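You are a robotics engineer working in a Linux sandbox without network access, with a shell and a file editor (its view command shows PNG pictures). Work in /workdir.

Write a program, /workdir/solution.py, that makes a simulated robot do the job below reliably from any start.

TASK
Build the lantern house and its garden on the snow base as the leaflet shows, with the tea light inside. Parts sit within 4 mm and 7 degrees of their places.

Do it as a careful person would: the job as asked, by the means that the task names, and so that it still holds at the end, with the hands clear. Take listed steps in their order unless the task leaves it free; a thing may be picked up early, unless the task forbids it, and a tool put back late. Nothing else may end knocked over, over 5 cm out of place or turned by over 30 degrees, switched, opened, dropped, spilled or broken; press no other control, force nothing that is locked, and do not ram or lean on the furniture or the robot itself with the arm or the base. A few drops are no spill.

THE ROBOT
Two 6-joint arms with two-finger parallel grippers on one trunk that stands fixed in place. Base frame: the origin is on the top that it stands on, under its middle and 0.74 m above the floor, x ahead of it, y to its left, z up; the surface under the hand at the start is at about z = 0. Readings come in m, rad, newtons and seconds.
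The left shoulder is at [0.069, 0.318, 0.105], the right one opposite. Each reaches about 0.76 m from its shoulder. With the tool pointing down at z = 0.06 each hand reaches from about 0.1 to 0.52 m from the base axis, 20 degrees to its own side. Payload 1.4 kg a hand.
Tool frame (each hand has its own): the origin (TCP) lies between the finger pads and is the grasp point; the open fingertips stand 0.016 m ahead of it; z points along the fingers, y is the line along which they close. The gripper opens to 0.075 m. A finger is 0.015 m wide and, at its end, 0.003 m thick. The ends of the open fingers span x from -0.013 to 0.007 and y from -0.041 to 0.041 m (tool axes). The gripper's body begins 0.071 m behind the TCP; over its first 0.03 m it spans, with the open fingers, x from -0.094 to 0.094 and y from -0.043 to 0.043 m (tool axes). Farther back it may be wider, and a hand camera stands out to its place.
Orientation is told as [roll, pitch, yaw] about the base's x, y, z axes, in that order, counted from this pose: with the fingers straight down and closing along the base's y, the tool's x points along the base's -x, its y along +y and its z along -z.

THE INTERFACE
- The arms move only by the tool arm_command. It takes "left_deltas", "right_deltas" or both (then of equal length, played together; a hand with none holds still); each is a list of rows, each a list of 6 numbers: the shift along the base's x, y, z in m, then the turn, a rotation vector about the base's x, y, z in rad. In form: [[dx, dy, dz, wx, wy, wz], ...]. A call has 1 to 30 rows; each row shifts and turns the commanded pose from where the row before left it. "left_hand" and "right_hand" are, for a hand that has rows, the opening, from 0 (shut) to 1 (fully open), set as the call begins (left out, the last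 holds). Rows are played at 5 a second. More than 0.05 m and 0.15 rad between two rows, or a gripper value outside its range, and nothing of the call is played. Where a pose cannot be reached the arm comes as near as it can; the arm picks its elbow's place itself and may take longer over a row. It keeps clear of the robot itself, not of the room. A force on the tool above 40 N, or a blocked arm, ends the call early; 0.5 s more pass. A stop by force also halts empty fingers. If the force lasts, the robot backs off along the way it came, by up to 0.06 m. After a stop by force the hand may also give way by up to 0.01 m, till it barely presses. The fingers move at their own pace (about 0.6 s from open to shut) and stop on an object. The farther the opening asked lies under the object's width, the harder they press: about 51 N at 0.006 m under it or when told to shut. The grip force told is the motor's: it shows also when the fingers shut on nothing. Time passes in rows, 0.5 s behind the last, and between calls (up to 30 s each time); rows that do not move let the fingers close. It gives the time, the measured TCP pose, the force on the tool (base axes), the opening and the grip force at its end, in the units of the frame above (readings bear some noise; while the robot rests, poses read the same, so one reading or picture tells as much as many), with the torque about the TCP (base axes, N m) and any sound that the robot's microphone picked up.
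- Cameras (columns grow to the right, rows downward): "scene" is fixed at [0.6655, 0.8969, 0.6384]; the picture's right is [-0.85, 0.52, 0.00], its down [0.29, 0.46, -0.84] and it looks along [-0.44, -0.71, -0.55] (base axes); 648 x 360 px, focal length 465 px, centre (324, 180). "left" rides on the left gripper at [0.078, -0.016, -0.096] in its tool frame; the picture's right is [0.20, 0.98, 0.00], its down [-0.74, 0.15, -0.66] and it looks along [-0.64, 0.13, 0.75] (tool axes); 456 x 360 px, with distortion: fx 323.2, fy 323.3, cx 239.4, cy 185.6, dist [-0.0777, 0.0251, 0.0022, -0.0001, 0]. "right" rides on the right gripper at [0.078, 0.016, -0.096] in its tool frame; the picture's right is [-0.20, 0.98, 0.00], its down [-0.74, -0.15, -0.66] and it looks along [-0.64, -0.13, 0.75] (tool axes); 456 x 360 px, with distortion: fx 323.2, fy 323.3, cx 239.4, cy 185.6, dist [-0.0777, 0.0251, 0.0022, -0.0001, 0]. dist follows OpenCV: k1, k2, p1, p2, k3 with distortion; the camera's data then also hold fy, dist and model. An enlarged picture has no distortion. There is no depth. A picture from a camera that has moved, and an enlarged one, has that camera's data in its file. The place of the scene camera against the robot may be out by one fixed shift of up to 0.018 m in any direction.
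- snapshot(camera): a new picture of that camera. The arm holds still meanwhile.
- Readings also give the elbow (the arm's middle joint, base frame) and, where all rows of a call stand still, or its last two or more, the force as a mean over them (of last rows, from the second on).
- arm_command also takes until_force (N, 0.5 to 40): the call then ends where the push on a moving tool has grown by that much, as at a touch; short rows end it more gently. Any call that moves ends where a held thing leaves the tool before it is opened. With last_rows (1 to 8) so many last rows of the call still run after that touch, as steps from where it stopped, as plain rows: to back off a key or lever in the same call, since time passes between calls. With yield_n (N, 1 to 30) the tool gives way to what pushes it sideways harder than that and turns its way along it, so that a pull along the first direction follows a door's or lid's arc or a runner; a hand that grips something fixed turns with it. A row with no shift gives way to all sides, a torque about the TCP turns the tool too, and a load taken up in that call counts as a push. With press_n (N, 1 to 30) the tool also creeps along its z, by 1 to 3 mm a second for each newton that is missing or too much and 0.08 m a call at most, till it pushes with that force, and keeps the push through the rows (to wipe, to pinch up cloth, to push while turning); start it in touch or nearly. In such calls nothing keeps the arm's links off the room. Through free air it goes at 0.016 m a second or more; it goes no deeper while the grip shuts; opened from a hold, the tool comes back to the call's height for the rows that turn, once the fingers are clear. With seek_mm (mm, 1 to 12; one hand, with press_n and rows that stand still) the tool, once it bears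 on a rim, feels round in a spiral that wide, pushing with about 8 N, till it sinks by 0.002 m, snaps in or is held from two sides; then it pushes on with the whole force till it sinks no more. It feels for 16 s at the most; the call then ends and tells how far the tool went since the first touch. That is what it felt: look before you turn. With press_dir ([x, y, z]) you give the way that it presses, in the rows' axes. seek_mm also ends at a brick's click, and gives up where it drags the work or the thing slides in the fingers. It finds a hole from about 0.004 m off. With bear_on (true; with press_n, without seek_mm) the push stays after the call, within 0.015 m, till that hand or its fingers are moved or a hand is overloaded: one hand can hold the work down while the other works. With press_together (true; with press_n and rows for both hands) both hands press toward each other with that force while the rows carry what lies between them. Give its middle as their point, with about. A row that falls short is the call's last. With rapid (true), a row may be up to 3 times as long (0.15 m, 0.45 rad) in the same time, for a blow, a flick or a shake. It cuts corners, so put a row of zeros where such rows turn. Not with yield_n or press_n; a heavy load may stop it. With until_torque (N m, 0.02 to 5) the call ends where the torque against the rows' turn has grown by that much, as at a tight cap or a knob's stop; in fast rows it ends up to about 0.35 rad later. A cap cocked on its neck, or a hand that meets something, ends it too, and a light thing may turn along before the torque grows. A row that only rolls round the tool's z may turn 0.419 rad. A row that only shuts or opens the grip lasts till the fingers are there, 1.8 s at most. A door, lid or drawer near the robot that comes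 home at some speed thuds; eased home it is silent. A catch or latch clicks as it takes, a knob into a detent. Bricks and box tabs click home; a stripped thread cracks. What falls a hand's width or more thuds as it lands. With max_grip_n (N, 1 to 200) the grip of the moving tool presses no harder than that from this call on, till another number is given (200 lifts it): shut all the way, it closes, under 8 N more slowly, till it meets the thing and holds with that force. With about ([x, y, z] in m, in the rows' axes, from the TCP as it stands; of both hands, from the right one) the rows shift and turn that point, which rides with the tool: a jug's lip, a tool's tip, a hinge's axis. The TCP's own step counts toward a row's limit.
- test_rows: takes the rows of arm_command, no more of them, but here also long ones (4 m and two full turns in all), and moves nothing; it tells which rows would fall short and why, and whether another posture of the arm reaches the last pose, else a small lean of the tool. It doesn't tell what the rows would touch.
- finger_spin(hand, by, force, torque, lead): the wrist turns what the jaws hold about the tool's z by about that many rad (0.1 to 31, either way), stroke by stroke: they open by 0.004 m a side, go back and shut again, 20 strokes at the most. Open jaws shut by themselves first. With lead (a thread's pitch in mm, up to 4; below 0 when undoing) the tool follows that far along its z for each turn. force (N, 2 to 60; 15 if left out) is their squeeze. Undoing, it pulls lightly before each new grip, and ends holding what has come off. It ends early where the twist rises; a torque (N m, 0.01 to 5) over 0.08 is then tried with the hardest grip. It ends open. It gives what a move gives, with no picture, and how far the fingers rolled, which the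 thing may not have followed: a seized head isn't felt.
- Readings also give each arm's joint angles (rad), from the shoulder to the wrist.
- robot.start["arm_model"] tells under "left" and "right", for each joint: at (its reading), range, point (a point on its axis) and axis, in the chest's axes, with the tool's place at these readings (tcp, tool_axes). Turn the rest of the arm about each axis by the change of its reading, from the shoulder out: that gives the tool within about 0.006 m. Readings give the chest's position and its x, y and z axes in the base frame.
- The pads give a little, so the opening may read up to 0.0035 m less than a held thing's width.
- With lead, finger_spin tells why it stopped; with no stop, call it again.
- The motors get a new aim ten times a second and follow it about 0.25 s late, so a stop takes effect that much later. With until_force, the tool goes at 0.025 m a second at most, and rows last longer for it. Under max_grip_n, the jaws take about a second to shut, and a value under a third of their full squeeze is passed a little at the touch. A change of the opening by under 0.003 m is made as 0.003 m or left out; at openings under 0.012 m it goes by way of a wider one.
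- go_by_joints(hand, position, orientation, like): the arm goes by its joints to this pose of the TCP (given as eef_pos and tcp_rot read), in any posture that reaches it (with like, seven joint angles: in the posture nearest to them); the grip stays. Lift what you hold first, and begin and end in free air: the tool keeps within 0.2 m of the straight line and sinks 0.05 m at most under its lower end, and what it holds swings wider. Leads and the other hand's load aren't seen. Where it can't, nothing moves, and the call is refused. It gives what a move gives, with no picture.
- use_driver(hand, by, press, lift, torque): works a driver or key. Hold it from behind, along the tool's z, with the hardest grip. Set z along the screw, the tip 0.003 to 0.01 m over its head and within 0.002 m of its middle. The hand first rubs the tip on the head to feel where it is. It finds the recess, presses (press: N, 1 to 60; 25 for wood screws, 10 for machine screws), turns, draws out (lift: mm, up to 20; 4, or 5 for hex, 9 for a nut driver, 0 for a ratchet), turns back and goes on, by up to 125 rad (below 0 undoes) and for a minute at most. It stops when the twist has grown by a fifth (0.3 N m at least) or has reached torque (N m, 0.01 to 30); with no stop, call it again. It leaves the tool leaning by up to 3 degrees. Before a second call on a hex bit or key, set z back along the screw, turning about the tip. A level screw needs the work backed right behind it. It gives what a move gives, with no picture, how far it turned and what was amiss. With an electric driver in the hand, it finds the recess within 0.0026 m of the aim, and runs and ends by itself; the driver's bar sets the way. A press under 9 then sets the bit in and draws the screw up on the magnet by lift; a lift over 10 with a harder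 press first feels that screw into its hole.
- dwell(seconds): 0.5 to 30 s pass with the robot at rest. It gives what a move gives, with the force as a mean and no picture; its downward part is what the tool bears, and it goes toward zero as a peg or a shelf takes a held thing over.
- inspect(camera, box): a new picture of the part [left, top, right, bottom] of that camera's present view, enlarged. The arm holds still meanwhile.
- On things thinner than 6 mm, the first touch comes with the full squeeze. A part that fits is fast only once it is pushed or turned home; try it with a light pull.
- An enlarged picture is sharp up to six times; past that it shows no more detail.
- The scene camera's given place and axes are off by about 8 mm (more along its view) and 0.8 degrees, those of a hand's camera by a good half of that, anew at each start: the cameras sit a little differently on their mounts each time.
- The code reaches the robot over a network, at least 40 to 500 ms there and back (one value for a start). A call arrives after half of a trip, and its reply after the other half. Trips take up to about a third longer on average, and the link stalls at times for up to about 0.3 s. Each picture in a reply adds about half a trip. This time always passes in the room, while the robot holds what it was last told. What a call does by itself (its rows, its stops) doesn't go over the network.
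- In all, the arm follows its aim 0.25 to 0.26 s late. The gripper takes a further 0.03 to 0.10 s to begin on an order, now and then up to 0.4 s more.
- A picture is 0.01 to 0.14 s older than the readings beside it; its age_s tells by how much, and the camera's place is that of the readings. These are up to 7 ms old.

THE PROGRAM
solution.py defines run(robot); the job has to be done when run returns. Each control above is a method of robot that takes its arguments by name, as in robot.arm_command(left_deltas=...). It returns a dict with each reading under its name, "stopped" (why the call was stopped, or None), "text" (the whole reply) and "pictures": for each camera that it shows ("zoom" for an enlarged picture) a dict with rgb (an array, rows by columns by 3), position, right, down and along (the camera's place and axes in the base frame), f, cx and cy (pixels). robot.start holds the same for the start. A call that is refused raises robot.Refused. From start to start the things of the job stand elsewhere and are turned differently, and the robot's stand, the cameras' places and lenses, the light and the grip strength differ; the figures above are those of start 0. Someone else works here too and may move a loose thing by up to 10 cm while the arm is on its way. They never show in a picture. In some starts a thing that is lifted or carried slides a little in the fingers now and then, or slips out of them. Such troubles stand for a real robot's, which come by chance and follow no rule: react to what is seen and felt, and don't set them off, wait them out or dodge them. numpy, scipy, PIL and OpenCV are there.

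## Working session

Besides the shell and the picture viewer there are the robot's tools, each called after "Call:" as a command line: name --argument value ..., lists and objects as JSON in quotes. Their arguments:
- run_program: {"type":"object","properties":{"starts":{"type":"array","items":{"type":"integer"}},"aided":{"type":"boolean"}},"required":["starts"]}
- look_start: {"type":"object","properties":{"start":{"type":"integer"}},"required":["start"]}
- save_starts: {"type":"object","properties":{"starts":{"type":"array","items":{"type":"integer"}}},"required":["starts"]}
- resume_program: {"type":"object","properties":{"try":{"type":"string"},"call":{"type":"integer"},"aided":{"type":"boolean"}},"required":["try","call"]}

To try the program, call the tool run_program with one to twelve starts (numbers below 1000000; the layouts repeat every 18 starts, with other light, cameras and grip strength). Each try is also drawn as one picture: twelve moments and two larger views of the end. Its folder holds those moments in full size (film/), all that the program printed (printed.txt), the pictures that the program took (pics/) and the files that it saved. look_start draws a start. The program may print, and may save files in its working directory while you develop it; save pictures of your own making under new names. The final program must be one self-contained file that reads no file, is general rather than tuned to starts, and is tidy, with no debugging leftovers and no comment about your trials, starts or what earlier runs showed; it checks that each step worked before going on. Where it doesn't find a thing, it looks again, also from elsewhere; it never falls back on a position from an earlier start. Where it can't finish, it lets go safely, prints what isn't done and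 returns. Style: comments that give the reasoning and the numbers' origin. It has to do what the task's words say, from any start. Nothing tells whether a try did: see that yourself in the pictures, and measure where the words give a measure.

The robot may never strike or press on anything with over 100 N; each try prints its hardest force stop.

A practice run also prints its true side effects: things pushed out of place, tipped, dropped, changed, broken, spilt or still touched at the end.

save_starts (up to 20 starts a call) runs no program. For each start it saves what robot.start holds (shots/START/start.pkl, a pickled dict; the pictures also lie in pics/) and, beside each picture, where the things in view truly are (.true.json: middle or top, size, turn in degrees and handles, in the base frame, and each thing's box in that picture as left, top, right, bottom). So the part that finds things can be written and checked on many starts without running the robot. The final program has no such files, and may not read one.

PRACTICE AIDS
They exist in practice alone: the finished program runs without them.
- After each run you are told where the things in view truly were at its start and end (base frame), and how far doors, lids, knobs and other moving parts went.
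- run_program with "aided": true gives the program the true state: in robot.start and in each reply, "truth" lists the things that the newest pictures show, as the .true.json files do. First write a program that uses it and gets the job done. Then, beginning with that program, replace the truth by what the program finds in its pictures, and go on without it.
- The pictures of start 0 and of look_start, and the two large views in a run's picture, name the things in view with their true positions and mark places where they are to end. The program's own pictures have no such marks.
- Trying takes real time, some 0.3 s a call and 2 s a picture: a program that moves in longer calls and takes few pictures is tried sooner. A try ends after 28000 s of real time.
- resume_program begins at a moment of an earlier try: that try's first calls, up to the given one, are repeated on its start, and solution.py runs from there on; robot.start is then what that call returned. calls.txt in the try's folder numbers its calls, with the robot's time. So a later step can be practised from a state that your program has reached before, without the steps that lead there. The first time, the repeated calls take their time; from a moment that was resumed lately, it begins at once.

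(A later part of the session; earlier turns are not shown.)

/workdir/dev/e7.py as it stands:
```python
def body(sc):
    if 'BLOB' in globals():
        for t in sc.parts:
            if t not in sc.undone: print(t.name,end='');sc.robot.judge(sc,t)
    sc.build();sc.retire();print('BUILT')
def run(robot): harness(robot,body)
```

Call:
run_program --starts '[40,47,51,36,45,49,38,41]' --aided true

```text
start 40: the program ran to its end; ended at 712 s after 128 calls; force stops 0; side effects: none; picture: runs/035_start40/film.png
truly, at the start (base frame, m): snow base middle [0.305, -0.064, 0.01], turned -88.0 degrees; battery tea light middle [0.478, 0.017, 0.019], turned -135.0 degrees; red door gable middle [0.335, 0.221, 0.066], turned -64.0 degrees; white back gable middle [0.384, 0.245, 0.066], turned -64.0 degrees; side wall middle [0.237, 0.172, 0.043], turned -64.0 degrees; side wall middle [0.286, 0.196, 0.043], turned -64.0 degrees; picket fence middle [0.187, 0.147, 0.029], turned -64.0 degrees; grey roof middle [0.475, -0.115, 0.04], turned 95.0 degrees; orange chimney middle [0.371, -0.433, 0.021], turned 167.0 degrees; tall fir tree middle [0.443, -0.446, 0.055], turned -104.0 degrees; small fir tree middle [0.157, -0.072, 0.038], turned -39.0 degrees; wooden snowman middle [0.563, -0.322, 0.038], turned 106.0 degrees; star post middle [0.39, -0.31, 0.063], turned -90.0 degrees; wall block middle [0.29, 0.198, 0.008], turned -64.0 degrees; garden block middle [0.39, -0.275, 0.008], turned -90.0 degrees; lantern house leaflet middle [0.646, -0.06, 0.133], turned -90.0 degrees
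truly, at the end (base frame, m): snow base middle [0.305, -0.064, 0.01], turned -88.0 degrees; battery tea light middle [0.478, 0.017, 0.019], turned -135.0 degrees; red door gable middle [0.335, 0.221, 0.066], turned -64.0 degrees; white back gable middle [0.384, 0.245, 0.066], turned -64.0 degrees; side wall middle [0.237, 0.172, 0.043], turned -64.0 degrees; side wall middle [0.286, 0.196, 0.043], turned -64.0 degrees; grey roof middle [0.475, -0.115, 0.04], turned 95.0 degrees; orange chimney middle [0.371, -0.433, 0.021], turned 167.0 degrees; tall fir tree middle [0.443, -0.446, 0.055], turned -104.0 degrees; small fir tree middle [0.157, -0.072, 0.038], turned -39.0 degrees; wooden snowman middle [0.563, -0.322, 0.038], turned 106.0 degrees; star post middle [0.39, -0.31, 0.063], turned -90.0 degrees; black top hat middle [0.154, -0.4, 0.009], turned 152.0 degrees; garden block middle [0.39, -0.275, 0.008], turned -90.0 degrees
find rack 0.18 0.2 [ 0.002 -0.002 -0.001]
find garden block 0.3 0.19 [ 0.    -0.002 -0.002]
find roof 0.22 0.37 [ 0.     0.001 -0.001]
find tall tree 0.27 0.35 [-0.001 -0.007 -0.002]
find small tree 0.28 0.29 [-0.001  0.    -0.002]
find tea light 0.29 0.42 [-0.002 -0.005  0.001]
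find snowman 0.04 0.03 [0.046 0.023 0.002]
find chimney 0.33 0.3 [-0.001 -0.     0.003]
find hat 0.41 0.43 [-0.003 -0.01  -0.   ]
find snowman 0.04 0.02 [ 0.005 -0.008  0.003]
find snowman 0.05 0.03 [ 0.045 -0.046  0.005]
find snowman 0.05 0.03 [ 0.054 -0.047  0.004]
find snowman 0.04 0.03 [ 0.048 -0.036  0.003]
find snowman 0.04 0.03 [ 0.048 -0.052  0.005]
find snowman 0.04 0.04 [0.045 0.018 0.004]
find snowman 0.04 0.04 [0.016 0.039 0.001]
find snowman 0.04 0.04 [ 0.048 -0.028  0.005]
find snowman 0.03 0.03 [ 0.016 -0.063  0.002]
find snowman 0.04 0.04 [-0.051  0.04   0.001]
find snowman 0.04 0.03 [ 0.043 -0.031  0.005]
find snowman 0.03 0.03 [ 0.049 -0.004  0.005]
find snowman 0.03 0.03 [ 0.045 -0.052  0.003]
find snowman 0.04 0.02 [-0.002 -0.069  0.   ]
find snowman 0.03 0.05 [ 0.023  0.056 -0.002]
TROUBLE the snowman is nowhere to be seen
cpu 358 calls 128 pics 54

start 47: the program ran to its end; ended at 1604 s after 547 calls; force stops 0; side effects: lh man is still touched; picture: runs/035_start47/film.png
truly, at the start (base frame, m): snow base middle [0.3, 0.341, 0.01], turned -38.0 degrees; battery tea light middle [0.093, 0.176, 0.019], turned -163.0 degrees; red door gable middle [0.578, 0.353, 0.066], turned -143.0 degrees; white back gable middle [0.611, 0.309, 0.066], turned -143.0 degrees; side wall middle [0.512, 0.441, 0.043], turned -143.0 degrees; side wall middle [0.545, 0.397, 0.043], turned -143.0 degrees; picket fence middle [0.479, 0.485, 0.029], turned -143.0 degrees; grey roof middle [0.362, 0.097, 0.04], turned -48.0 degrees; orange chimney middle [0.0, 0.18, 0.021], turned -46.0 degrees; tall fir tree middle [0.137, -0.114, 0.055], turned -33.0 degrees; small fir tree middle [0.215, 0.206, 0.038], turned -73.0 degrees; wooden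 snowman middle [0.183, -0.154, 0.016], turned -168.0 degrees; star post middle [0.192, -0.013, 0.063], turned -137.0 degrees; black top hat middle [0.095, -0.009, 0.009], turned -9.0 degrees; garden block middle [0.218, 0.011, 0.008], turned -137.0 degrees; lantern house leaflet middle [0.556, -0.004, 0.133], turned -135.0 degrees
truly, at the end (base frame, m): snow base middle [0.3, 0.341, 0.01], turned -38.0 degrees; red door gable middle [0.28, 0.323, 0.07], turned 142.0 degrees; white back gable middle [0.332, 0.389, 0.07], turned 142.0 degrees; picket fence middle [0.472, 0.483, 0.029], turned -141.0 degrees; grey roof middle [0.305, 0.355, 0.113], turned -38.0 degrees; orange chimney middle [0.305, 0.355, 0.162], turned 160.0 degrees; tall fir tree middle [0.252, 0.437, 0.065], turned -87.0 degrees; small fir tree middle [0.406, 0.321, 0.048], turned -130.0 degrees; wooden snowman middle [0.257, 0.144, 0.027], turned 50.0 degrees; star post middle [0.212, 0.386, 0.067], turned -39.0 degrees; black top hat middle [0.095, -0.009, 0.009], turned -9.0 degrees; garden block middle [0.218, 0.011, 0.008], turned -137.0 degrees; lantern house leaflet middle [0.556, -0.004, 0.133], turned -135.0 degrees; wall block middle [0.545, 0.394, 0.008], turned -141.0 degrees
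.5 -0.5  0.3] true-est [0. 2. 3.] tilt 102 102.2
   dab [ 0.   0.  -3.5] [ 0.5 -1.8 -6.9] [-0.5  0.1 -0.1]
   track l snowman  0.6 92 [ 0.1 -0.  -0.2] [ 0.  -0.2 -0. ]
   = foot [-0.7  0.7 -3.6] true-est [0. 2. 3.] tilt 102 102.3
   dab [ 0.   0.  -6.9] [  0.1  -1.7 -11.6] [ 0.4  0.7 -0.6]
   track l snowman  0.61 93 [ 0.  -0.  -0.1] [-0.  -0.2  0. ]
   = foot [-0.4 -0.2 -8.9] true-est [-0.  1.  3.] tilt 101 102.1
   dab [  0.    0.  -11.6] [ -0.3  -2.6 -15.8] [ 0.2 -1.1  0.3]
   track l snowman  0.58 88 [ 0.  -0.  -0.1] [ 0.  -0.1  0. ]
   = foot [ -1.3  -0.  -12.8] true-est [0. 1. 3.] tilt 101 102.0
   dab [  0.    0.  -15.8] [  0.   -1.7 -19.4] [0.2 0.3 0.5]
   track l snowman  0.57 87 [-0.  0. -0.] [-0.  -0.1 -0. ]
   = foot [ -0.6  -0.  -15.8] true-est [0. 2. 3.] tilt 101 102.0
   dab [  0.    0.  -19.4] [ -0.5  -1.4 -23.1] [-0.4 -0.3  0.3]
the snowman does not go into its place; trying again
   track l snowman  0.58 89 [ 0. -0.  0.] [0.  0.1 0. ]
   = foot [-0.5 26.  -6.5] true-est [0. 1. 2.] tilt 101 101.8
# mark over snowman 528 387
   track l snowman  0.62 95 [-0.2  0.1  0.3] [-0.   0.1  0. ]
   = foot [-0.7 -0.6  4.1] true-est [1. 2. 3.] tilt 102 102.1
   dab [0. 0. 0.] [ 1.7 -4.1 -3.1] [ 0.6 -0.7 -0.2]
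   track l snowman  0.6 91 [-0.  0.  0.] [ 0.   0.1 -0. ]
   = foot [-1.1  0.3 -0.1] true-est [-0.  2.  3.] tilt 102 102.2
   dab [ 0.   0.  -3.1] [ 0.5 -2.  -7.6] [-0.1 -1.  -0.8]
   track l snowman  0.63 96 [ 0.  0. -0.] [ 0.   0.1 -0. ]
   = foot [-1.1 -0.2 -3.2] true-est [0. 2. 3.] tilt 102 101.9
   dab [ 0.   0.  -7.6] [ -0.2  -1.7 -10.6] [0.4 0.3 0.7]
   track l snowman  0.59 91 [ 0. -0. -0.] [ 0. -0.  0.]
   = foot [-0.2 -0.2 -7.1] true-est [0. 2. 4.] tilt 102 102.1
   dab [  0.    0.  -10.6] [ -0.2  -2.2 -13.8] [0.  0.3 0.1]
(aim)
    ~~~~~~~~~~^^^^^
  File "solution.py", line 1881, in poise
    self.arm.follow([tool], 0.004)
    ~~~~~~~~~~~~~~~^^^^^^^^^^^^^^^
  File "solution.py", line 1140, in follow
    self.send([*line(self.command, commands[0], stride, 5 * stride), *commands[1:]])
    ~~~~~~~~~^^^^^^^^^^^^^^^^^^^^^^^^^^^^^^^^^^^^^^^^^^^^^^^^^^^^^^^^^^^^^^^^^^^^^^^
  File "solution.py", line 1119, in send
    reply = self.robot.arm_command(**{self.hand + "_deltas": rows[first:first + 30]}, **options)
  File "solution.py", line 2266, in f
    if s.n-s.__dict__.get('since',s.n)>150: raise RuntimeError('too long')
                                            ^^^^^^^^^^^^^^^^^^^^^^^^^^^^^^
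RuntimeError: too long

cpu 389 calls 547 pics 178

start 51: the program ran to its end; ended at 1117 s after 435 calls; force stops 0; side effects: none; picture: runs/035_start51/film.png
truly, at the start (base frame, m): snow base middle [0.3, 0.04, 0.01], turned -90.0 degrees; battery tea light middle [0.135, -0.024, 0.019], turned 62.0 degrees; red door gable middle [0.405, 0.283, 0.066], turned -81.0 degrees; white back gable middle [0.459, 0.292, 0.066], turned -81.0 degrees; side wall middle [0.296, 0.265, 0.043], turned -81.0 degrees; side wall middle [0.35, 0.274, 0.043], turned -81.0 degrees; picket fence middle [0.242, 0.256, 0.029], turned -81.0 degrees; grey roof middle [0.471, 0.107, 0.04], turned -78.0 degrees; orange chimney middle [0.368, -0.279, 0.021], turned -77.0 degrees; tall fir tree middle [0.56, -0.249, 0.055], turned -25.0 degrees; small fir tree middle [0.164, -0.185, 0.038], turned 107.0 degrees; wooden snowman middle [0.361, -0.358, 0.038], turned -139.0 degrees; star post middle [0.4, -0.209, 0.063], turned -86.0 degrees; black top hat middle [0.245, -0.131, 0.009], turned 153.0 degrees; wall block middle [0.355, 0.274, 0.008], turned -81.0 degrees; garden block middle [0.398, -0.174, 0.008], turned -86.0 degrees
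truly, at the end (base frame, m): snow base middle [0.3, 0.04, 0.01], turned -90.0 degrees; red door gable middle [0.273, 0.045, 0.07], turned -90.0 degrees; white back gable middle [0.357, 0.045, 0.07], turned -90.0 degrees; side wall middle [0.315, 0.087, 0.047], turned 0.0 degrees; side wall middle [0.315, 0.002, 0.047], turned 0.0 degrees; picket fence middle [0.242, 0.255, 0.029], turned -81.0 degrees; grey roof middle [0.316, 0.045, 0.113], turned -90.0 degrees; orange chimney middle [0.316, 0.045, 0.162], turned -105.0 degrees; tall fir tree middle [0.345, 0.138, 0.065], turned -90.0 degrees; small fir tree middle [0.227, -0.182, 0.013], turned 67.0 degrees; star post middle [0.4, -0.209, 0.063], turned -86.0 degrees; black top hat middle [0.245, -0.131, 0.009], turned 153.0 degrees; garden block middle [0.398, -0.174, 0.008], turned -86.0 degrees
1 -0.5]
   track r base  0.93 97 [2.6 4.3 3.2] [0.4 0.3 0.3]
   track r tall tree  0.77 144 [-0.1  0.4  1.5] [ 2.2 -0.9 -0. ]
   track l tall tree  0.53 46 [-0.2 -0.3  1.2] [-0.6 -1.1 -0.1]
   fused [ 0.2 -0.2  2.   0.7 -0.6 -0.1] [-0.4  0.   0.7  0.2 -0.7  0.2] 1.6
   = foot [ 1.8  3.  21.4] true-est [ 0. -1. -0.] tilt 2 1.9
# mark over tall tree 411 295
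   track l base  0.87 53 [-0.2 -0.6 -0.1] [-0.   0.2 -0.2]
   track r base  0.87 93 [ 0.1 -0.   0.5] [ 0.1  0.  -0. ]
   track r tall tree  0.72 132 [-0.2  0.2  0.5] [ 0.3 -0.8  0. ]
   track l tall tree  0.46 39 [-0.5 -0.  -0. ] [-0.2 -0.3 -0. ]
   fused [ 0.  -0.3  0.3 -0.1 -0.5 -0.1] [-0.3 -0.2  0.3  0.1 -0.5  0.1] 0.7
   = foot [-2.3  1.3  3.7] true-est [ 0. -1. -1.] tilt 1 0.3
   dab [ 0.  0. -0.] [ 0.8 -0.8 -6. ] [ 1.2  0.7 -0.5]
     on [ 0.7  0.1 -9.6] [ 0.8 -0.4  0.7]
     on [ 1.5 -0.2 -9.4] [2.2 0.6 2.3]
   track l base  0.88 36 [-0.3 -0.3 -0.1] [-0.   0.  -0.1]
   track r base  0.91 86 [0.1 0.  0.3] [ 0.1  0.  -0. ]
   track r tall tree  0.71 118 [-0.2 -0.   0.1] [ 0.1 -0.7 -0. ]
   track l tall tree  0.49 42 [-0.2 -0.   0.1] [-0.4 -0.2 -0. ]
   fused [ 0.  -0.2  0.  -0.3 -0.4 -0.1] [-0.2 -0.1  0.2  0.1 -0.5  0.1] 0.6
   = foot [ 0.1  0.2 -9.6] true-est [ 0. -0. -0.] tilt 1 0.8
   home True [0.1 0.2 0.4] [2.2 0.6 2.3]
   track l base  0.88 91 [0.3 1.7 0.2] [0.  0.2 0.3]
   track r base  0.94 93 [-0.   0.   0.2] [0. 0. 0.]
   track r tall tree  0.83 158 [-0.3 -0.3  0.7] [ 0.1 -0.5  0. ]
   track l tall tree  0.34 55 [0.2 0.  0. ] [ 0.1  0.3 -0. ]
   fused [ 0.  -0.2  0.4  0.1 -0.3 -0. ] [-0.4 -0.1  0.3  0.  -0.1  0. ] 0.3
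   = foot [ 0.2 -0.  -9.6] true-est [-0.  0. -0.] tilt 0 0.2
   sits True True [-0.4  0.2  0.4 -0.3 -0.2 -0. ]
  TRUE [ 0. -0. -0.] foot 0.01 tilt 0 yaw 0 base [0.3, 0.04] -90.0
# mark small tree 428 299
  plan right 1.7 0 10 
   track r small tree WIDE 0.13 18 [8.3 5.5 0.4] [-2.6  3.6  0.3]
the small tree is not where it was; trying again
   track r small tree  0.0 0 [-1.6  0.5 -0. ] [-0. -0.  0.]
find small tree 0.42 0.32 [ 0.001  0.001 -0.   ]
no hold on the small tree; trying again
no hold on the small tree; trying again
no hold on the small tree; trying again
no hold on the small tree; trying again
no hold on the small tree; trying again
no hold on the small tree; trying again
no hold on the small tree; trying again
no hold on the small tree; trying again
no hold on the small tree; trying again
TROUBLE the small tree does not get into its place
cpu 508 calls 435 pics 155

start 36: the program ran to its end; ended at 822 s after 321 calls; force stops 0; side effects: none; picture: runs/035_start36/film.png
truly, at the start (base frame, m): snow base middle [0.28, 0.32, 0.01], turned 131.0 degrees; battery tea light middle [0.142, 0.146, 0.019], turned 175.0 degrees; red door gable middle [0.491, 0.376, 0.066], turned -129.0 degrees; white back gable middle [0.533, 0.341, 0.066], turned -129.0 degrees; side wall middle [0.406, 0.445, 0.043], turned -129.0 degrees; side wall middle [0.448, 0.411, 0.043], turned -129.0 degrees; picket fence middle [0.363, 0.48, 0.029], turned -129.0 degrees; grey roof middle [0.467, 0.18, 0.04], turned -132.0 degrees; orange chimney middle [0.033, 0.16, 0.021], turned -120.0 degrees; tall fir tree middle [0.245, -0.149, 0.055], turned 54.0 degrees; small fir tree middle [0.059, 0.104, 0.038], turned 54.0 degrees; wooden snowman middle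 [0.299, 0.042, 0.038], turned 123.0 degrees; star post middle [0.196, -0.056, 0.063], turned -133.0 degrees; black top hat middle [0.259, 0.14, 0.009], turned -68.0 degrees; garden block middle [0.22, -0.03, 0.008], turned -133.0 degrees; lantern house leaflet middle [0.556, -0.004, 0.133], turned -135.0 degrees
truly, at the end (base frame, m): snow base middle [0.28, 0.32, 0.01], turned 131.0 degrees; red door gable middle [0.304, 0.334, 0.07], turned 131.0 degrees; white back gable middle [0.24, 0.278, 0.07], turned 131.0 degrees; side wall middle [0.299, 0.274, 0.047], turned -139.0 degrees; picket fence middle [0.363, 0.48, 0.029], turned -129.0 degrees; grey roof middle [0.271, 0.305, 0.113], turned -49.0 degrees; orange chimney middle [0.033, 0.16, 0.021], turned -120.0 degrees; tall fir tree middle [0.245, -0.149, 0.055], turned 54.0 degrees; small fir tree middle [0.059, 0.104, 0.038], turned 54.0 degrees; wooden snowman middle [0.299, 0.042, 0.038], turned 123.0 degrees; star post middle [0.196, -0.056, 0.063], turned -133.0 degrees; black top hat middle [0.259, 0.14, 0.009], turned -68.0 degrees; garden block middle [0.22, -0.03, 0.008], turned -133.0 degrees
ould meet the robot's body; short by 0.006 m and 0.0 rad)"]
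the left arm stopped: a pose was out of reach; trying again
  plan left 3.1 0 -25 
   track l chimney  0.86 81 [ 1.1  0.8 -0.3] [ 0.1 -0.  -0.1]
  plan left 3.6 0 -25 
   track l chimney  0.89 92 [-0.9 -1.1  0.8] [-0.2 -0.1  0. ]
  ! 272 None ["left hand out of reach, approached as far as the arm can: row 3 (row 3: the arm would meet the robot's body; short by 0.009 m and 0.0 rad)"]
the left arm stopped: a pose was out of reach; trying again
  plan left 3.8 0 -20 
   track l chimney WIDE 0.74 46 [ 0.1  1.8 -0.5] [-1.   0.2 13.8]
  plan left 4.2 0 35 
   track l chimney  0.84 56 [-0.5  0.9  0.1] [-0. -0.  0.]
  ! 282 None ["left hand out of reach, approached as far as the arm can: row 7 (row 7: the arm would meet the robot's body; short by 0.004 m and 0.0 rad)"]
the left arm stopped: a pose was out of reach; trying again
  plan left 4.1 0 35 
   track l chimney  0.82 75 [ 1.8 -2.  -0.3] [0.5 0.  0. ]
  plan left 4.2 0 35 
   track l chimney  0.79 41 [-2.8  1.7 -0.5] [-0.1 -0.2  0. ]
  ! 291 None ["left hand out of reach, approached as far as the arm can: row 4 (row 4: the arm would meet the robot's body; short by 0.007 m and 0.0 rad)"]
the left arm stopped: a pose was out of reach; trying again
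  plan left 4.0 0 35 
   track l chimney  0.85 82 [-0.  -2.9  0.5] [ 0.3  0.4 -0.2]
  plan left 3.8 0 -20 
   track l chimney  0.9 92 [2.1 0.3 0.9] [ 0.  -0.1 -0. ]
  ! 300 None ["left hand out of reach, approached as far as the arm can: row 3 (row 3: the arm would meet the robot's body; short by 0.005 m and 0.0 rad)"]
the left arm stopped: a pose was out of reach; trying again
  plan left 3.9 0 -15 
   track l chimney  0.82 76 [-0.5  1.7 -1. ] [ 0.1 -0.1  0.1]
  plan left 3.9 0 35 
   track l chimney  0.78 56 [-1.4  1.2 -0.4] [-0.  -0.1  0. ]
  ! 309 None ["left hand out of reach, approached as far as the arm can: row 6 (row 6: the arm would meet the robot's body; short by 0.004 m and 0.0 rad)"]
the left arm stopped: a pose was out of reach; trying again
  plan left 5.8 0 -30 
   track l chimney  0.79 65 [-0.9 -0.  -0.5] [ 0.1  0.1 -0.1]
  plan left 5.5 0 -25 
   track l chimney  0.89 93 [ 1.9 -2.7  2. ] [-0.1  0.1  0. ]
  ! 318 None ["left hand out of reach, approached as far as the arm can: row 3 (row 3: the arm would meet the robot's body; short by 0.009 m and 0.0 rad)"]
the left arm stopped: a pose was out of reach; trying again
TROUBLE the chimney does not get into its place
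cpu 229 calls 321 pics 104

start 45: the program ran to its end; ended at 1642 s after 586 calls; force stops 0; side effects: lh man is still touched; picture: runs/035_start45/film.png
truly, at the start (base frame, m): snow base middle [0.29, -0.037, 0.01], turned -86.0 degrees; battery tea light middle [0.284, -0.376, 0.019], turned -140.0 degrees; red door gable middle [0.376, 0.267, 0.066], turned -68.0 degrees; white back gable middle [0.433, 0.29, 0.066], turned -68.0 degrees; side wall middle [0.281, 0.228, 0.043], turned -68.0 degrees; side wall middle [0.331, 0.249, 0.043], turned -68.0 degrees; picket fence middle [0.23, 0.207, 0.029], turned -68.0 degrees; grey roof middle [0.468, 0.036, 0.04], turned -86.0 degrees; orange chimney middle [0.151, -0.056, 0.021], turned 29.0 degrees; tall fir tree middle [0.367, -0.378, 0.055], turned -175.0 degrees; small fir tree middle [0.442, -0.383, 0.038], turned -50.0 degrees; wooden snowman middle [0.144, -0.18, 0.038], turned 111.0 degrees; star post middle [0.408, -0.277, 0.063], turned -93.0 degrees; black top hat middle [0.213, -0.345, 0.009], turned -56.0 degrees; garden block middle [0.405, -0.245, 0.008], turned -90.0 degrees; wall block middle [0.336, 0.251, 0.008], turned -68.0 degrees
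truly, at the end (base frame, m): snow base middle [0.29, -0.037, 0.01], turned -86.0 degrees; red door gable middle [0.262, -0.034, 0.07], turned -87.0 degrees; white back gable middle [0.346, -0.029, 0.07], turned -87.0 degrees; side wall middle [0.302, 0.011, 0.047], turned 4.0 degrees; side wall middle [0.307, -0.073, 0.047], turned 4.0 degrees; picket fence middle [0.233, 0.201, 0.029], turned -61.0 degrees; grey roof middle [0.305, -0.031, 0.113], turned -86.0 degrees; orange chimney middle [0.305, -0.031, 0.162], turned 11.0 degrees; tall fir tree middle [0.328, 0.063, 0.065], turned -86.0 degrees; small fir tree middle [0.345, -0.129, 0.048], turned 1.0 degrees; wooden snowman middle [0.15, -0.107, 0.026], turned -2.0 degrees; star post middle [0.266, 0.06, 0.067], turned -86.0 degrees; black top hat middle [0.213, -0.345, 0.009], turned -56.0 degrees; garden block middle [0.405, -0.245, 0.008], turned -90.0 degrees; wall block middle [0.333, 0.257, 0.008], turned -61.0 degrees
l snowman  0.75 117 [-0.  0.  0.] [-0.  -0.1 -0. ]
   = foot [0.9 0.3 0.7] true-est [ 2.  0. -1.] tilt 101 102.0
   dab [ 0.   0.  -3.7] [-0.5 -0.5 -7.1] [ 0.2 -0.5 -1. ]
   track l snowman  0.75 117 [ 0. -0. -0.] [-0.  -0.1  0. ]
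   = foot [ 0.7 -0.9 -2.3] true-est [ 4. -0. -1.] tilt 101 102.1
   dab [ 0.   0.  -7.1] [ -0.8   0.1 -10.2] [-1.1  1.   0.3]
   track l snowman  0.75 117 [ 0.1 -0.  -0.1] [-0.  -0.1  0. ]
   = foot [ 1.7 -1.  -5.2] true-est [ 2.  0. -1.] tilt 101 102.0
   dab [  0.    0.  -10.2] [ -0.2   0.9 -15.3] [-0.8  1.7 -0.6]
   track l snowman  0.74 114 [ 0.  -0.  -0.1] [-0.  -0.2  0. ]
   = foot [  1.5  -0.4 -10.8] true-est [ 3. -1. -1.] tilt 101 102.1
   dab [  0.    0.  -15.3] [  1.3  -3.1 -17.6] [-0.3  1.7 -0.9]
   track l snowman WIDE 0.89 141 [-10.3  -6.4 -11.5] [ 0.3 -1.3 -5.1]
   = foot [  3.3 -13.6  -9. ] true-est [ 3. -1.  0.] tilt 100 100.8
   sits True False [  -0.2  -12.9   -9.2    5.5   -3.8 -134.5]
   track r snowman  0.84 140 [ 8.3 -5.5  0. ] [ 0.1 -0.2 -0.9]
   face 358 -58 3.7
  plan right 12.6 0 -105 RELAY
   track r snowman  0.76 148 [0.6 2.5 0.6] [ 0.3 -0.2  0.8]
  plan right 10.9 0 -100 RELAY
   track r snowman  0.8 154 [-0.9  0.7 -0.5] [-0.   0.1  0.1]
  grip [ 0.2  0.4  0.4 -0.1 -0.3 -0.1] gap 34.0 36.0
   track r snowman  0.53 70 [-0.9 -0.1  0. ] [0.2 0.3 0.4]
   = foot [ 1.3 28.4 -4.2] true-est [ 3. -1.  4.] tilt 102 101.7
# mark over snowman 577 443
   track r snowman  0.62 82 [ 0.4  0.1 -0.4] [0.  0.  0.1]
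   = foot [-0.3 -0.2  4.7] true-est [ 3. -1.  3.] tilt 102 101.7
   dab [0. 0. 0.] [ 3.2 -5.  -4.1] [-0.1  0.5 -1. ]
   track r snowman  0.61 81 [ 0.2  0.  -0.2] [0. 0. 0.]
   = foot [-0.3 -0.2  0.4] true-est [ 3. -1.  4.] tilt 102 101.7
   dab [ 0.   0.  -4.1] [ 1.1 -3.6 -8.1] [-0.2  0.2  0.6]
(aim)
    ~~~~~~~~~~^^^^^
  File "solution.py", line 1881, in poise
    self.arm.follow([tool], 0.004)
    ~~~~~~~~~~~~~~~^^^^^^^^^^^^^^^
  File "solution.py", line 1140, in follow
    self.send([*line(self.command, commands[0], stride, 5 * stride), *commands[1:]])
    ~~~~~~~~~^^^^^^^^^^^^^^^^^^^^^^^^^^^^^^^^^^^^^^^^^^^^^^^^^^^^^^^^^^^^^^^^^^^^^^^
  File "solution.py", line 1119, in send
    reply = self.robot.arm_command(**{self.hand + "_deltas": rows[first:first + 30]}, **options)
  File "solution.py", line 2266, in f
    if s.n-s.__dict__.get('since',s.n)>150: raise RuntimeError('too long')
                                            ^^^^^^^^^^^^^^^^^^^^^^^^^^^^^^
RuntimeError: too long

cpu 443 calls 586 pics 185

start 49: the program ran to its end; ended at 1282 s after 486 calls; force stops 0; side effects: none; picture: runs/035_start49/film.png
truly, at the start (base frame, m): snow base middle [0.298, 0.22, 0.01], turned -131.0 degrees; battery tea light middle [0.347, 0.064, 0.019], turned -99.0 degrees; red door gable middle [0.463, 0.387, 0.066], turned -135.0 degrees; white back gable middle [0.502, 0.348, 0.066], turned -135.0 degrees; side wall middle [0.385, 0.465, 0.043], turned -135.0 degrees; side wall middle [0.424, 0.426, 0.043], turned -135.0 degrees; picket fence middle [0.346, 0.504, 0.029], turned -135.0 degrees; grey roof middle [0.444, 0.13, 0.04], turned -133.0 degrees; orange chimney middle [0.146, 0.319, 0.021], turned -29.0 degrees; tall fir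 tree middle [0.125, -0.107, 0.055], turned -113.0 degrees; small fir tree middle [-0.042, 0.08, 0.038], turned -97.0 degrees; wooden snowman middle [0.231, -0.189, 0.038], turned -172.0 degrees; star post middle [0.187, -0.021, 0.063], turned -132.0 degrees; black top hat middle [0.324, -0.174, 0.009], turned -30.0 degrees; garden block middle [0.21, 0.005, 0.008], turned -132.0 degrees; wall block middle [0.428, 0.423, 0.008], turned -135.0 degrees
truly, at the end (base frame, m): snow base middle [0.298, 0.22, 0.01], turned -131.0 degrees; red door gable middle [0.281, 0.242, 0.07], turned -131.0 degrees; side wall middle [0.34, 0.245, 0.047], turned 139.0 degrees; side wall middle [0.285, 0.182, 0.047], turned 139.0 degrees; picket fence middle [0.3, 0.322, 0.033], turned -131.0 degrees; grey roof middle [0.311, 0.215, 0.113], turned -131.0 degrees; orange chimney middle [0.311, 0.215, 0.162], turned 122.0 degrees; tall fir tree middle [0.397, 0.264, 0.065], turned -29.0 degrees; small fir tree middle [0.273, 0.115, 0.048], turned -41.0 degrees; wooden snowman middle [0.207, 0.177, 0.048], turned -130.0 degrees; star post middle [0.346, 0.305, 0.067], turned 49.0 degrees; black top hat middle [0.207, 0.177, 0.086], turned 43.0 degrees
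 [0.298, 0.22] -131.0
# mark end 480 304
   track r base  0.88 161 [-0.3 -0.7  2.7] [-0.1  0.   0.1]
   track l base  0.96 175 [-0.1 -0.6 -1.8] [ 0.  -0.1  0. ]
   track r left wall  0.0 0 [0. 0. 0.] [0. 0. 0.]
   track l left wall  0.6 12 [-0.3  0.1 -0.1] [ 0.  -0.1  0.1]
   track r right wall  0.85 44 [-0.  -0.2  0. ] [-0.  -0.  -0.1]
   check right wall [ 0.1 -0.1  0.  -0.  -0.  -0.1]
   track l right wall  0.86 31 [-2.4 -0.5 -0. ] [ 0.1 -0.3  0.3]
   check right wall [-1.5 -2.1 -0.   0.2 -0.2  0.3]
   track r red gable  0.8 103 [ 0.2 -0.1  0. ] [-0.5 -0.2 -0.3]
   check red gable [-0.3 -0.3 -0.   0.5 -0.2 -0.3]
   track l red gable  0.81 135 [ 0.3 -0.3 -1.2] [0.1 0.  0.3]
   check red gable [ 0.1  0.4 -1.2 -0.1  0.1  0.3]
   track r white gable  0.67 14 [-0.  0.  0.] [-0. -0. -0.]
   track l white gable  0.0 0 [0. 0. 0.] [0. 0. 0.]
   track r roof  0.86 167 [0.  1.3 0.2] [-0.7 -0.8 -0.3]
   check roof [-1.6  0.9  0.2  0.1 -1.1 -0.3]
   track l roof  0.89 150 [-0.3 -0.4 -0.9] [-0.6 -0.8 -0.2]
   check roof [-0.6 -0.6 -0.9  0.1 -1.  -0.2]
   track r chimney  0.82 64 [-0.7  2.5 -1.1] [-0.4 -0.  -0. ]
   check chimney [-2.3  1.5 -1.1 -0.3 -0.3 -0. ]
   track l chimney  0.0 0 [0. 0. 0.] [0. 0. 0.]
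   track r tall tree  0.0 0 [0. 0. 0.] [0. 0. 0.]
   track l tall tree  0.57 38 [-0.2 -0.2 -0.1] [-0.1  0.   0. ]
   check tall tree [ 0.3 -0.  -0.1  0.  -0.1  0. ]
   track r small tree  0.91 139 [ 0.8 -0.  -0.3] [-0.   0.1 -0. ]
   check small tree [-0.6  0.7 -0.3 -0.1 -0.1 -0. ]
   track l small tree  0.82 103 [ 0.4 -0.1 -0.3] [ 0.1 -0.1 -0. ]
   check small tree [-0.1  0.3 -0.3  0.   0.2 -0. ]
   track r star  0.71 79 [-0.5 -0.2 -1.1] [-0.9 -0.7  0. ]
   check star [ 0.3 -1.4 -1.1  1.1 -0.1  0. ]
   track l star  0.87 103 [-1.4  0.5 -0.7] [ 0.9 -1.7 -0. ]
   check star [ 2.3 -2.  -0.8  0.6  1.8 -0. ]
   track r snowman  0.73 103 [ 0.4 -0.1  0.2] [0.4 0.2 0. ]
   check snowman [-0.1  0.6  0.2 -0.4  0.2  0.1]
   track l snowman  0.8 111 [ 0.1 -0.8  0.4] [ 0.6 -0.2  0.1]
   check snowman [ 0.9  0.7  0.4 -0.2  0.6  0.1]
   track r fence  0.72 104 [ 1.1 -0.3  0.6] [ 0.3  0.4 -0.1]
   check fence [-0.5  1.2  0.6 -0.5 -0.  -0.1]
   track l fence  0.88 173 [ 0.8 -0.9 -0.4] [ 0.2  0.2 -0.1]
   check fence [ 0.1  1.3 -0.4 -0.3 -0.  -0.1]
   track r hat  0.81 69 [ 0.3 -0.4 -0. ] [ 0. -0. -0.]
   check hat [ 0.1  0.5 -0.   0.   0.  -0. ]
   track l hat  0.78 66 [-0.2 -0.9  0. ] [ 0.2 -0.1  0. ]
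   check hat [ 0.9  0.5  0.  -0.1  0.2  0. ]
BUILT
cpu 311 calls 486 pics 164

start 38: the program ran to its end; ended at 1443 s after 545 calls; force stops 0; side effects: none; picture: runs/035_start38/film.png
truly, at the start (base frame, m): snow base middle [0.316, 0.303, 0.01], turned -41.0 degrees; battery tea light middle [0.136, 0.25, 0.019], turned 159.0 degrees; red door gable middle [0.508, 0.407, 0.066], turned -124.0 degrees; white back gable middle [0.553, 0.377, 0.066], turned -124.0 degrees; side wall middle [0.416, 0.469, 0.043], turned -124.0 degrees; side wall middle [0.462, 0.438, 0.043], turned -124.0 degrees; picket fence middle [0.371, 0.499, 0.029], turned -124.0 degrees; grey roof middle [0.431, 0.12, 0.04], turned -135.0 degrees; orange chimney middle [0.174, 0.202, 0.021], turned 3.0 degrees; tall fir tree middle [0.287, 0.078, 0.055], turned -62.0 degrees; small fir tree middle [-0.039, 0.102, 0.038], turned -55.0 degrees; wooden snowman middle [0.22, 0.16, 0.038], turned 156.0 degrees; star post middle [0.198, -0.031, 0.063], turned -134.0 degrees; black top hat middle [0.083, -0.051, 0.009], turned -85.0 degrees; garden block middle [0.223, -0.006, 0.008], turned -134.0 degrees; lantern house leaflet middle [0.55, -0.005, 0.133], turned -136.0 degrees
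truly, at the end (base frame, m): snow base middle [0.316, 0.303, 0.01], turned -41.0 degrees; red door gable middle [0.294, 0.286, 0.07], turned 139.0 degrees; white back gable middle [0.349, 0.35, 0.07], turned 139.0 degrees; side wall middle [0.29, 0.346, 0.047], turned -131.0 degrees; side wall middle [0.354, 0.29, 0.047], turned -131.0 degrees; picket fence middle [0.214, 0.304, 0.033], turned 139.0 degrees; grey roof middle [0.322, 0.318, 0.113], turned -41.0 degrees; orange chimney middle [0.322, 0.318, 0.162], turned 110.0 degrees; tall fir tree middle [0.272, 0.401, 0.065], turned 0.0 degrees; small fir tree middle [0.42, 0.279, 0.048], turned 154.0 degrees; wooden snowman middle [0.359, 0.213, 0.048], turned -41.0 degrees; star post middle [0.23, 0.354, 0.067], turned -40.0 degrees; black top hat middle [0.359, 0.213, 0.086], turned 137.0 degrees
ll  0.0 0 [0. 0. 0.] [0. 0. 0.]
   track r base  0.65 89 [ 2.9 -0.4 -0.5] [0.2 0.1 0. ]
   track r base  0.54 35 [ 1.5 -1.3 -1.4] [ 0.1  0.1 -0. ]
   track r right wall  0.89 65 [ 0.1 -0.1 -0.1] [ 0.1 -0.2  0. ]
   check right wall [-0.2 -0.1 -0.1 -0.1 -0.2  0. ]
   track r red gable  0.75 116 [0.3 0.1 0.1] [-0.1 -0.1 -0.2]
   check red gable [-0.   0.3  0.1  0.  -0.1 -0.2]
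   track r red gable  0.84 124 [ 0.1  0.4 -0.1] [0.  0.1 0.3]
   check red gable [-0.1  0.4 -0.1 -0.   0.1  0.3]
   track r white gable  0.35 8 [-0.2  0.   0. ] [ 0.  0. -0.]
   track r white gable  0.0 0 [-0.  0. -0.] [-0. -0. -0.]
   track r roof  0.72 124 [-0.4  0.4 -0.3] [0.  0.1 0.3]
   check roof [ 0.1  0.5 -0.3  0.1  0.   0.3]
   track r roof  0.65 146 [ 0.5  0.1 -0.3] [ 0.   0.1 -0.1]
   check roof [ 0.4 -0.3 -0.3  0.   0.  -0.1]
   track r chimney  0.0 0 [0. 0. 0.] [0. 0. 0.]
   track r chimney  0.22 2 [-0.2  0.5  0. ] [-0. -0.  0.]
   track r tall tree  0.0 0 [0. 0. 0.] [ 0. -0. -0.]
   track r tall tree  0.39 62 [ 0.5 -0.1 -0.2] [-0.1 -0.2  0. ]
   track r base  0.79 129 [-2.6  0.2 -1. ] [0.2 0.2 0.3]
   track l base  0.85 120 [2.1 1.  0.1] [ 0.1 -0.1  0.2]
   track r tall tree  0.78 133 [ 0.3  0.2 -0.3] [ 0. -0. -0.]
   check tall tree [ 0.1  0.3 -0.3  0.  -0.  -0. ]
   track l tall tree  0.82 150 [ 1.  -0.5 -0.3] [-0.2 -1.  -0. ]
   check tall tree [ 0.3 -0.2 -0.3  0.5 -0.8 -0. ]
   track r small tree  0.87 135 [ 0.   0.4 -0.3] [-0.  -0.1  0. ]
   check small tree [-0.3  0.3 -0.3  0.  -0.   0. ]
   track r small tree  0.82 106 [-0.3  0.6 -0.3] [ 0.2 -0.  -0. ]
   check small tree [-0.5  0.1 -0.3  0.2  0.1 -0. ]
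   track r star  0.74 99 [0.3 0.2 0.1] [ 0.  -0.  -0.1]
   check star [ 0.   0.4  0.1  0.  -0.  -0.1]
   track r star  0.79 117 [ 0.  -0.2 -0. ] [-0.  -0.1  0. ]
   check star [ 0.1 -0.2 -0.   0.1 -0.1  0. ]
   track r snowman  0.61 83 [0.2 0.6 0.3] [-0.2 -0.2  0. ]
   check snowman [-0.5  0.6  0.3 -0.  -0.2  0. ]
   track r snowman  0.58 83 [0.8 0.1 0.4] [-0.1  0.2 -0. ]
   check snowman [ 0.5  0.7  0.4 -0.2  0.  -0. ]
   track r fence  0.86 124 [ 0.7  0.2 -0.2] [-0.   0.2 -0.4]
   check fence [ 0.5  0.7 -0.2 -0.2  0.1 -0.4]
   track r fence  0.92 178 [ 0.4  0.8 -0.3] [-0.4  0.2 -0.1]
   check fence [-0.3  1.  -0.3 -0.4 -0.2 -0.1]
   track r hat  0.75 64 [-0.1  0.5  0.2] [-0.1 -0.   0. ]
   check hat [-0.4  0.3  0.2 -0.1 -0.1  0. ]
   track r hat  0.88 75 [ 0.4  0.4 -0.1] [-0.   0.1 -0. ]
   check hat [ 0.   0.6 -0.1 -0.1  0.1 -0. ]
BUILT
cpu 338 calls 545 pics 179

start 41: the program ran to its end; ended at 1538 s after 504 calls; force stops 0; side effects: lh small is still touched; picture: runs/035_start41/film.png
truly, at the start (base frame, m): snow base middle [0.332, 0.175, 0.01], turned -136.0 degrees; battery tea light middle [0.284, 0.317, 0.019], turned -143.0 degrees; red door gable middle [0.489, 0.354, 0.066], turned -155.0 degrees; white back gable middle [0.512, 0.304, 0.066], turned -155.0 degrees; side wall middle [0.442, 0.454, 0.043], turned -155.0 degrees; side wall middle [0.465, 0.404, 0.043], turned -155.0 degrees; picket fence middle [0.419, 0.504, 0.029], turned -155.0 degrees; grey roof middle [0.408, 0.014, 0.04], turned -135.0 degrees; orange chimney middle [0.217, 0.054, 0.021], turned 119.0 degrees; tall fir tree middle [0.26, -0.003, 0.055], turned 46.0 degrees; small fir tree middle [0.035, 0.127, 0.013], turned 173.0 degrees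; wooden snowman middle [0.338, -0.199, 0.038], turned 34.0 degrees; star post middle [0.173, -0.108, 0.063], turned -127.0 degrees; black top hat middle [0.195, 0.222, 0.009], turned -151.0 degrees; garden block middle [0.194, -0.08, 0.008], turned -127.0 degrees; lantern house leaflet middle [0.58, -0.053, 0.133], turned -135.0 degrees
truly, at the end (base frame, m): snow base middle [0.332, 0.175, 0.01], turned -136.0 degrees; red door gable middle [0.317, 0.198, 0.07], turned -136.0 degrees; white back gable middle [0.376, 0.137, 0.07], turned -136.0 degrees; side wall middle [0.377, 0.197, 0.047], turned 134.0 degrees; side wall middle [0.316, 0.138, 0.047], turned 134.0 degrees; picket fence middle [0.419, 0.504, 0.029], turned -155.0 degrees; grey roof middle [0.349, 0.165, 0.113], turned -136.0 degrees; orange chimney middle [0.349, 0.166, 0.162], turned 100.0 degrees; tall fir tree middle [0.434, 0.211, 0.065], turned -59.0 degrees; small fir tree middle [0.242, 0.012, 0.022], turned 27.0 degrees; wooden snowman middle [0.338, -0.199, 0.038], turned 34.0 degrees; black top hat middle [0.195, 0.222, 0.009], turned -151.0 degrees; garden block middle [0.194, -0.08, 0.008], turned -127.0 degrees; lantern house leaflet middle [0.58, -0.053, 0.133], turned -135.0 degrees
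8 -0.2 -0.8  0.2 -0.1  0. ]
  plan right 23.0 0 100 RELAY
   track r small tree  0.7 112 [-2.1 -0.2 -1.5] [0.2 0.3 0. ]
  plan right 22.7 0 -105 RELAY
   track r small tree  0.84 133 [ 0.8 -2.1 -0.4] [0.3 0.3 0.3]
  grip [-0.2  0.5 -0.4 -0.3 -0.1 -0.1] gap 30.4 33.0
   track r small tree  0.46 61 [ 0.9 -0.3  1.3] [ 0.3 -0.3  0.1]
   = foot [-0.1 28.7 -6.1] true-est [-2. -0.  0.] tilt 101 101.4
# mark over small tree 472 365
   track r small tree WIDE 0.46 63 [-2.  -0.8  4. ] [1.3 2.4 1.4]
   = foot [-0.7 -2.6  7. ] true-est [-1.  4. -4.] tilt 101 104.3
   dab [0. 0. 0.] [ 2.2 -5.1 -3.6] [0.1 0.6 0.4]
   track r small tree WIDE 0.53 70 [4.5 0.1 1.1] [-0.2  7.1 -0. ]
   = foot [-0.4 -0.7 -4.4] true-est [-1.  9.  2.] tilt 99 108.9
   dab [ 0.   0.  -3.6] [ 2.1 -3.8 -6.9] [-1.5 -1.3 -0.6]
   track r small tree WIDE 0.48 69 [ 2.5  0.2 -0. ] [-1.7 -0.3 -3. ]
   = foot [-1.3 -1.5 -4.3] true-est [-2. 10.  3.] tilt 92 101.4
   dab [ 0.   0.  -6.9] [  1.2  -3.2 -10.5] [0.  0.1 0.4]
   track r small tree  0.37 55 [0.6 0.1 0.6] [-0.3 -0.1 -0.1]
   = foot [-0.9  0.4 -5.7] true-est [-3. 10.  3.] tilt 92 101.9
   dab [  0.    0.  -10.5] [  1.3  -2.4 -13.8] [0.4 0.4 0.7]
   track r small tree  0.4 58 [-0.  -0.2 -0.4] [ 0.3 -0.3  0. ]
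   = foot [-0.9  0.7 -9.5] true-est [-3. 10.  3.] tilt 92 101.8
   dab [  0.    0.  -13.8] [  0.3  -1.5 -17.4] [-0.7 -0.9 -0.6]
   track r small tree  0.45 66 [-0.6 -0.1 -0.8] [0.3 0.2 0.1]
   = foot [ -0.3   1.7 -12.5] true-est [-2.  9.  3.] tilt 92 102.1
   dab [  0.    0.  -17.4] [  0.5  -2.1 -20.6] [-0.4 -0.2  0.8]
the small tree does not go into its place; trying again
   track r small tree  0.42 62 [-0.3  0.  -0.1] [0.  0.5 0. ]
   = foot [ 0.2 28.4 -5.4] true-est [-2.  9.  2.] tilt 92 102.1
# mark over small tree 500 373
ion.py", line 1883, in poise
    self.sight()
    ~~~~~~~~~~^^
  File "solution.py", line 1840, in sight
    shot = job.look(self.arm)
  File "solution.py", line 2295, in _keep
    ALL.append(_look(sc,*a))
               ~~~~~^^^^^^^
  File "solution.py", line 1455, in look
    shot = arm.look(*window)
  File "solution.py", line 1180, in look
    shot = Shot(self, self.robot.snapshot(camera=self.hand)["pictures"][self.hand])
                      ~~~~~~~~~~~~~~~~~~~^^^^^^^^^^^^^^^^^^
  File "solution.py", line 2266, in f
    if s.n-s.__dict__.get('since',s.n)>150: raise RuntimeError('too long')
                                            ^^^^^^^^^^^^^^^^^^^^^^^^^^^^^^
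RuntimeError: too long

cpu 372 calls 504 pics 165
```

```bash
cd /workdir; ls; wc -l src/*.py dev/common.py dev/e7.py; ls runs | tail -20; tail -5 /tmp/mon.txt
```

```text
dev
pics
runs
shots
solution.py
src
start0
   136 src/a_geom.py
    68 src/b_kin.py
   235 src/c_solid.py
   227 src/d_kit.py
    60 src/d_tool.py
   275 src/e_vision.py
   231 src/f_arm.py
   145 src/g_plan.py
   306 src/h_scene.py
    78 src/i_grasp.py
   457 src/j_job.py
    92 dev/common.py
     6 dev/e7.py
  2316 total
029_start20
029_start21
029_start22
029_start25
030_start21
030_start25
031_start20
031_start39
032_start0
033_start20
033_start23
034_start20
035_start36
035_start38
035_start40
035_start41
035_start45
035_start47
035_start49
035_start51
Mem:            3984         344        3478          13         393        3640
USER       PID %CPU %MEM    VSZ   RSS TTY      STAT START   TIME COMMAND
root     11319  0.7  0.0      0     0 ?        I    18:43   0:28 [kdamond.0]
root         1  0.2  0.3  67452 14648 ?        S<Ll 01:44   2:44 /process_api --firecracker-init --addr 0.0.0.0:2024 --max-ws-buffer-size 32768 --bloc
```

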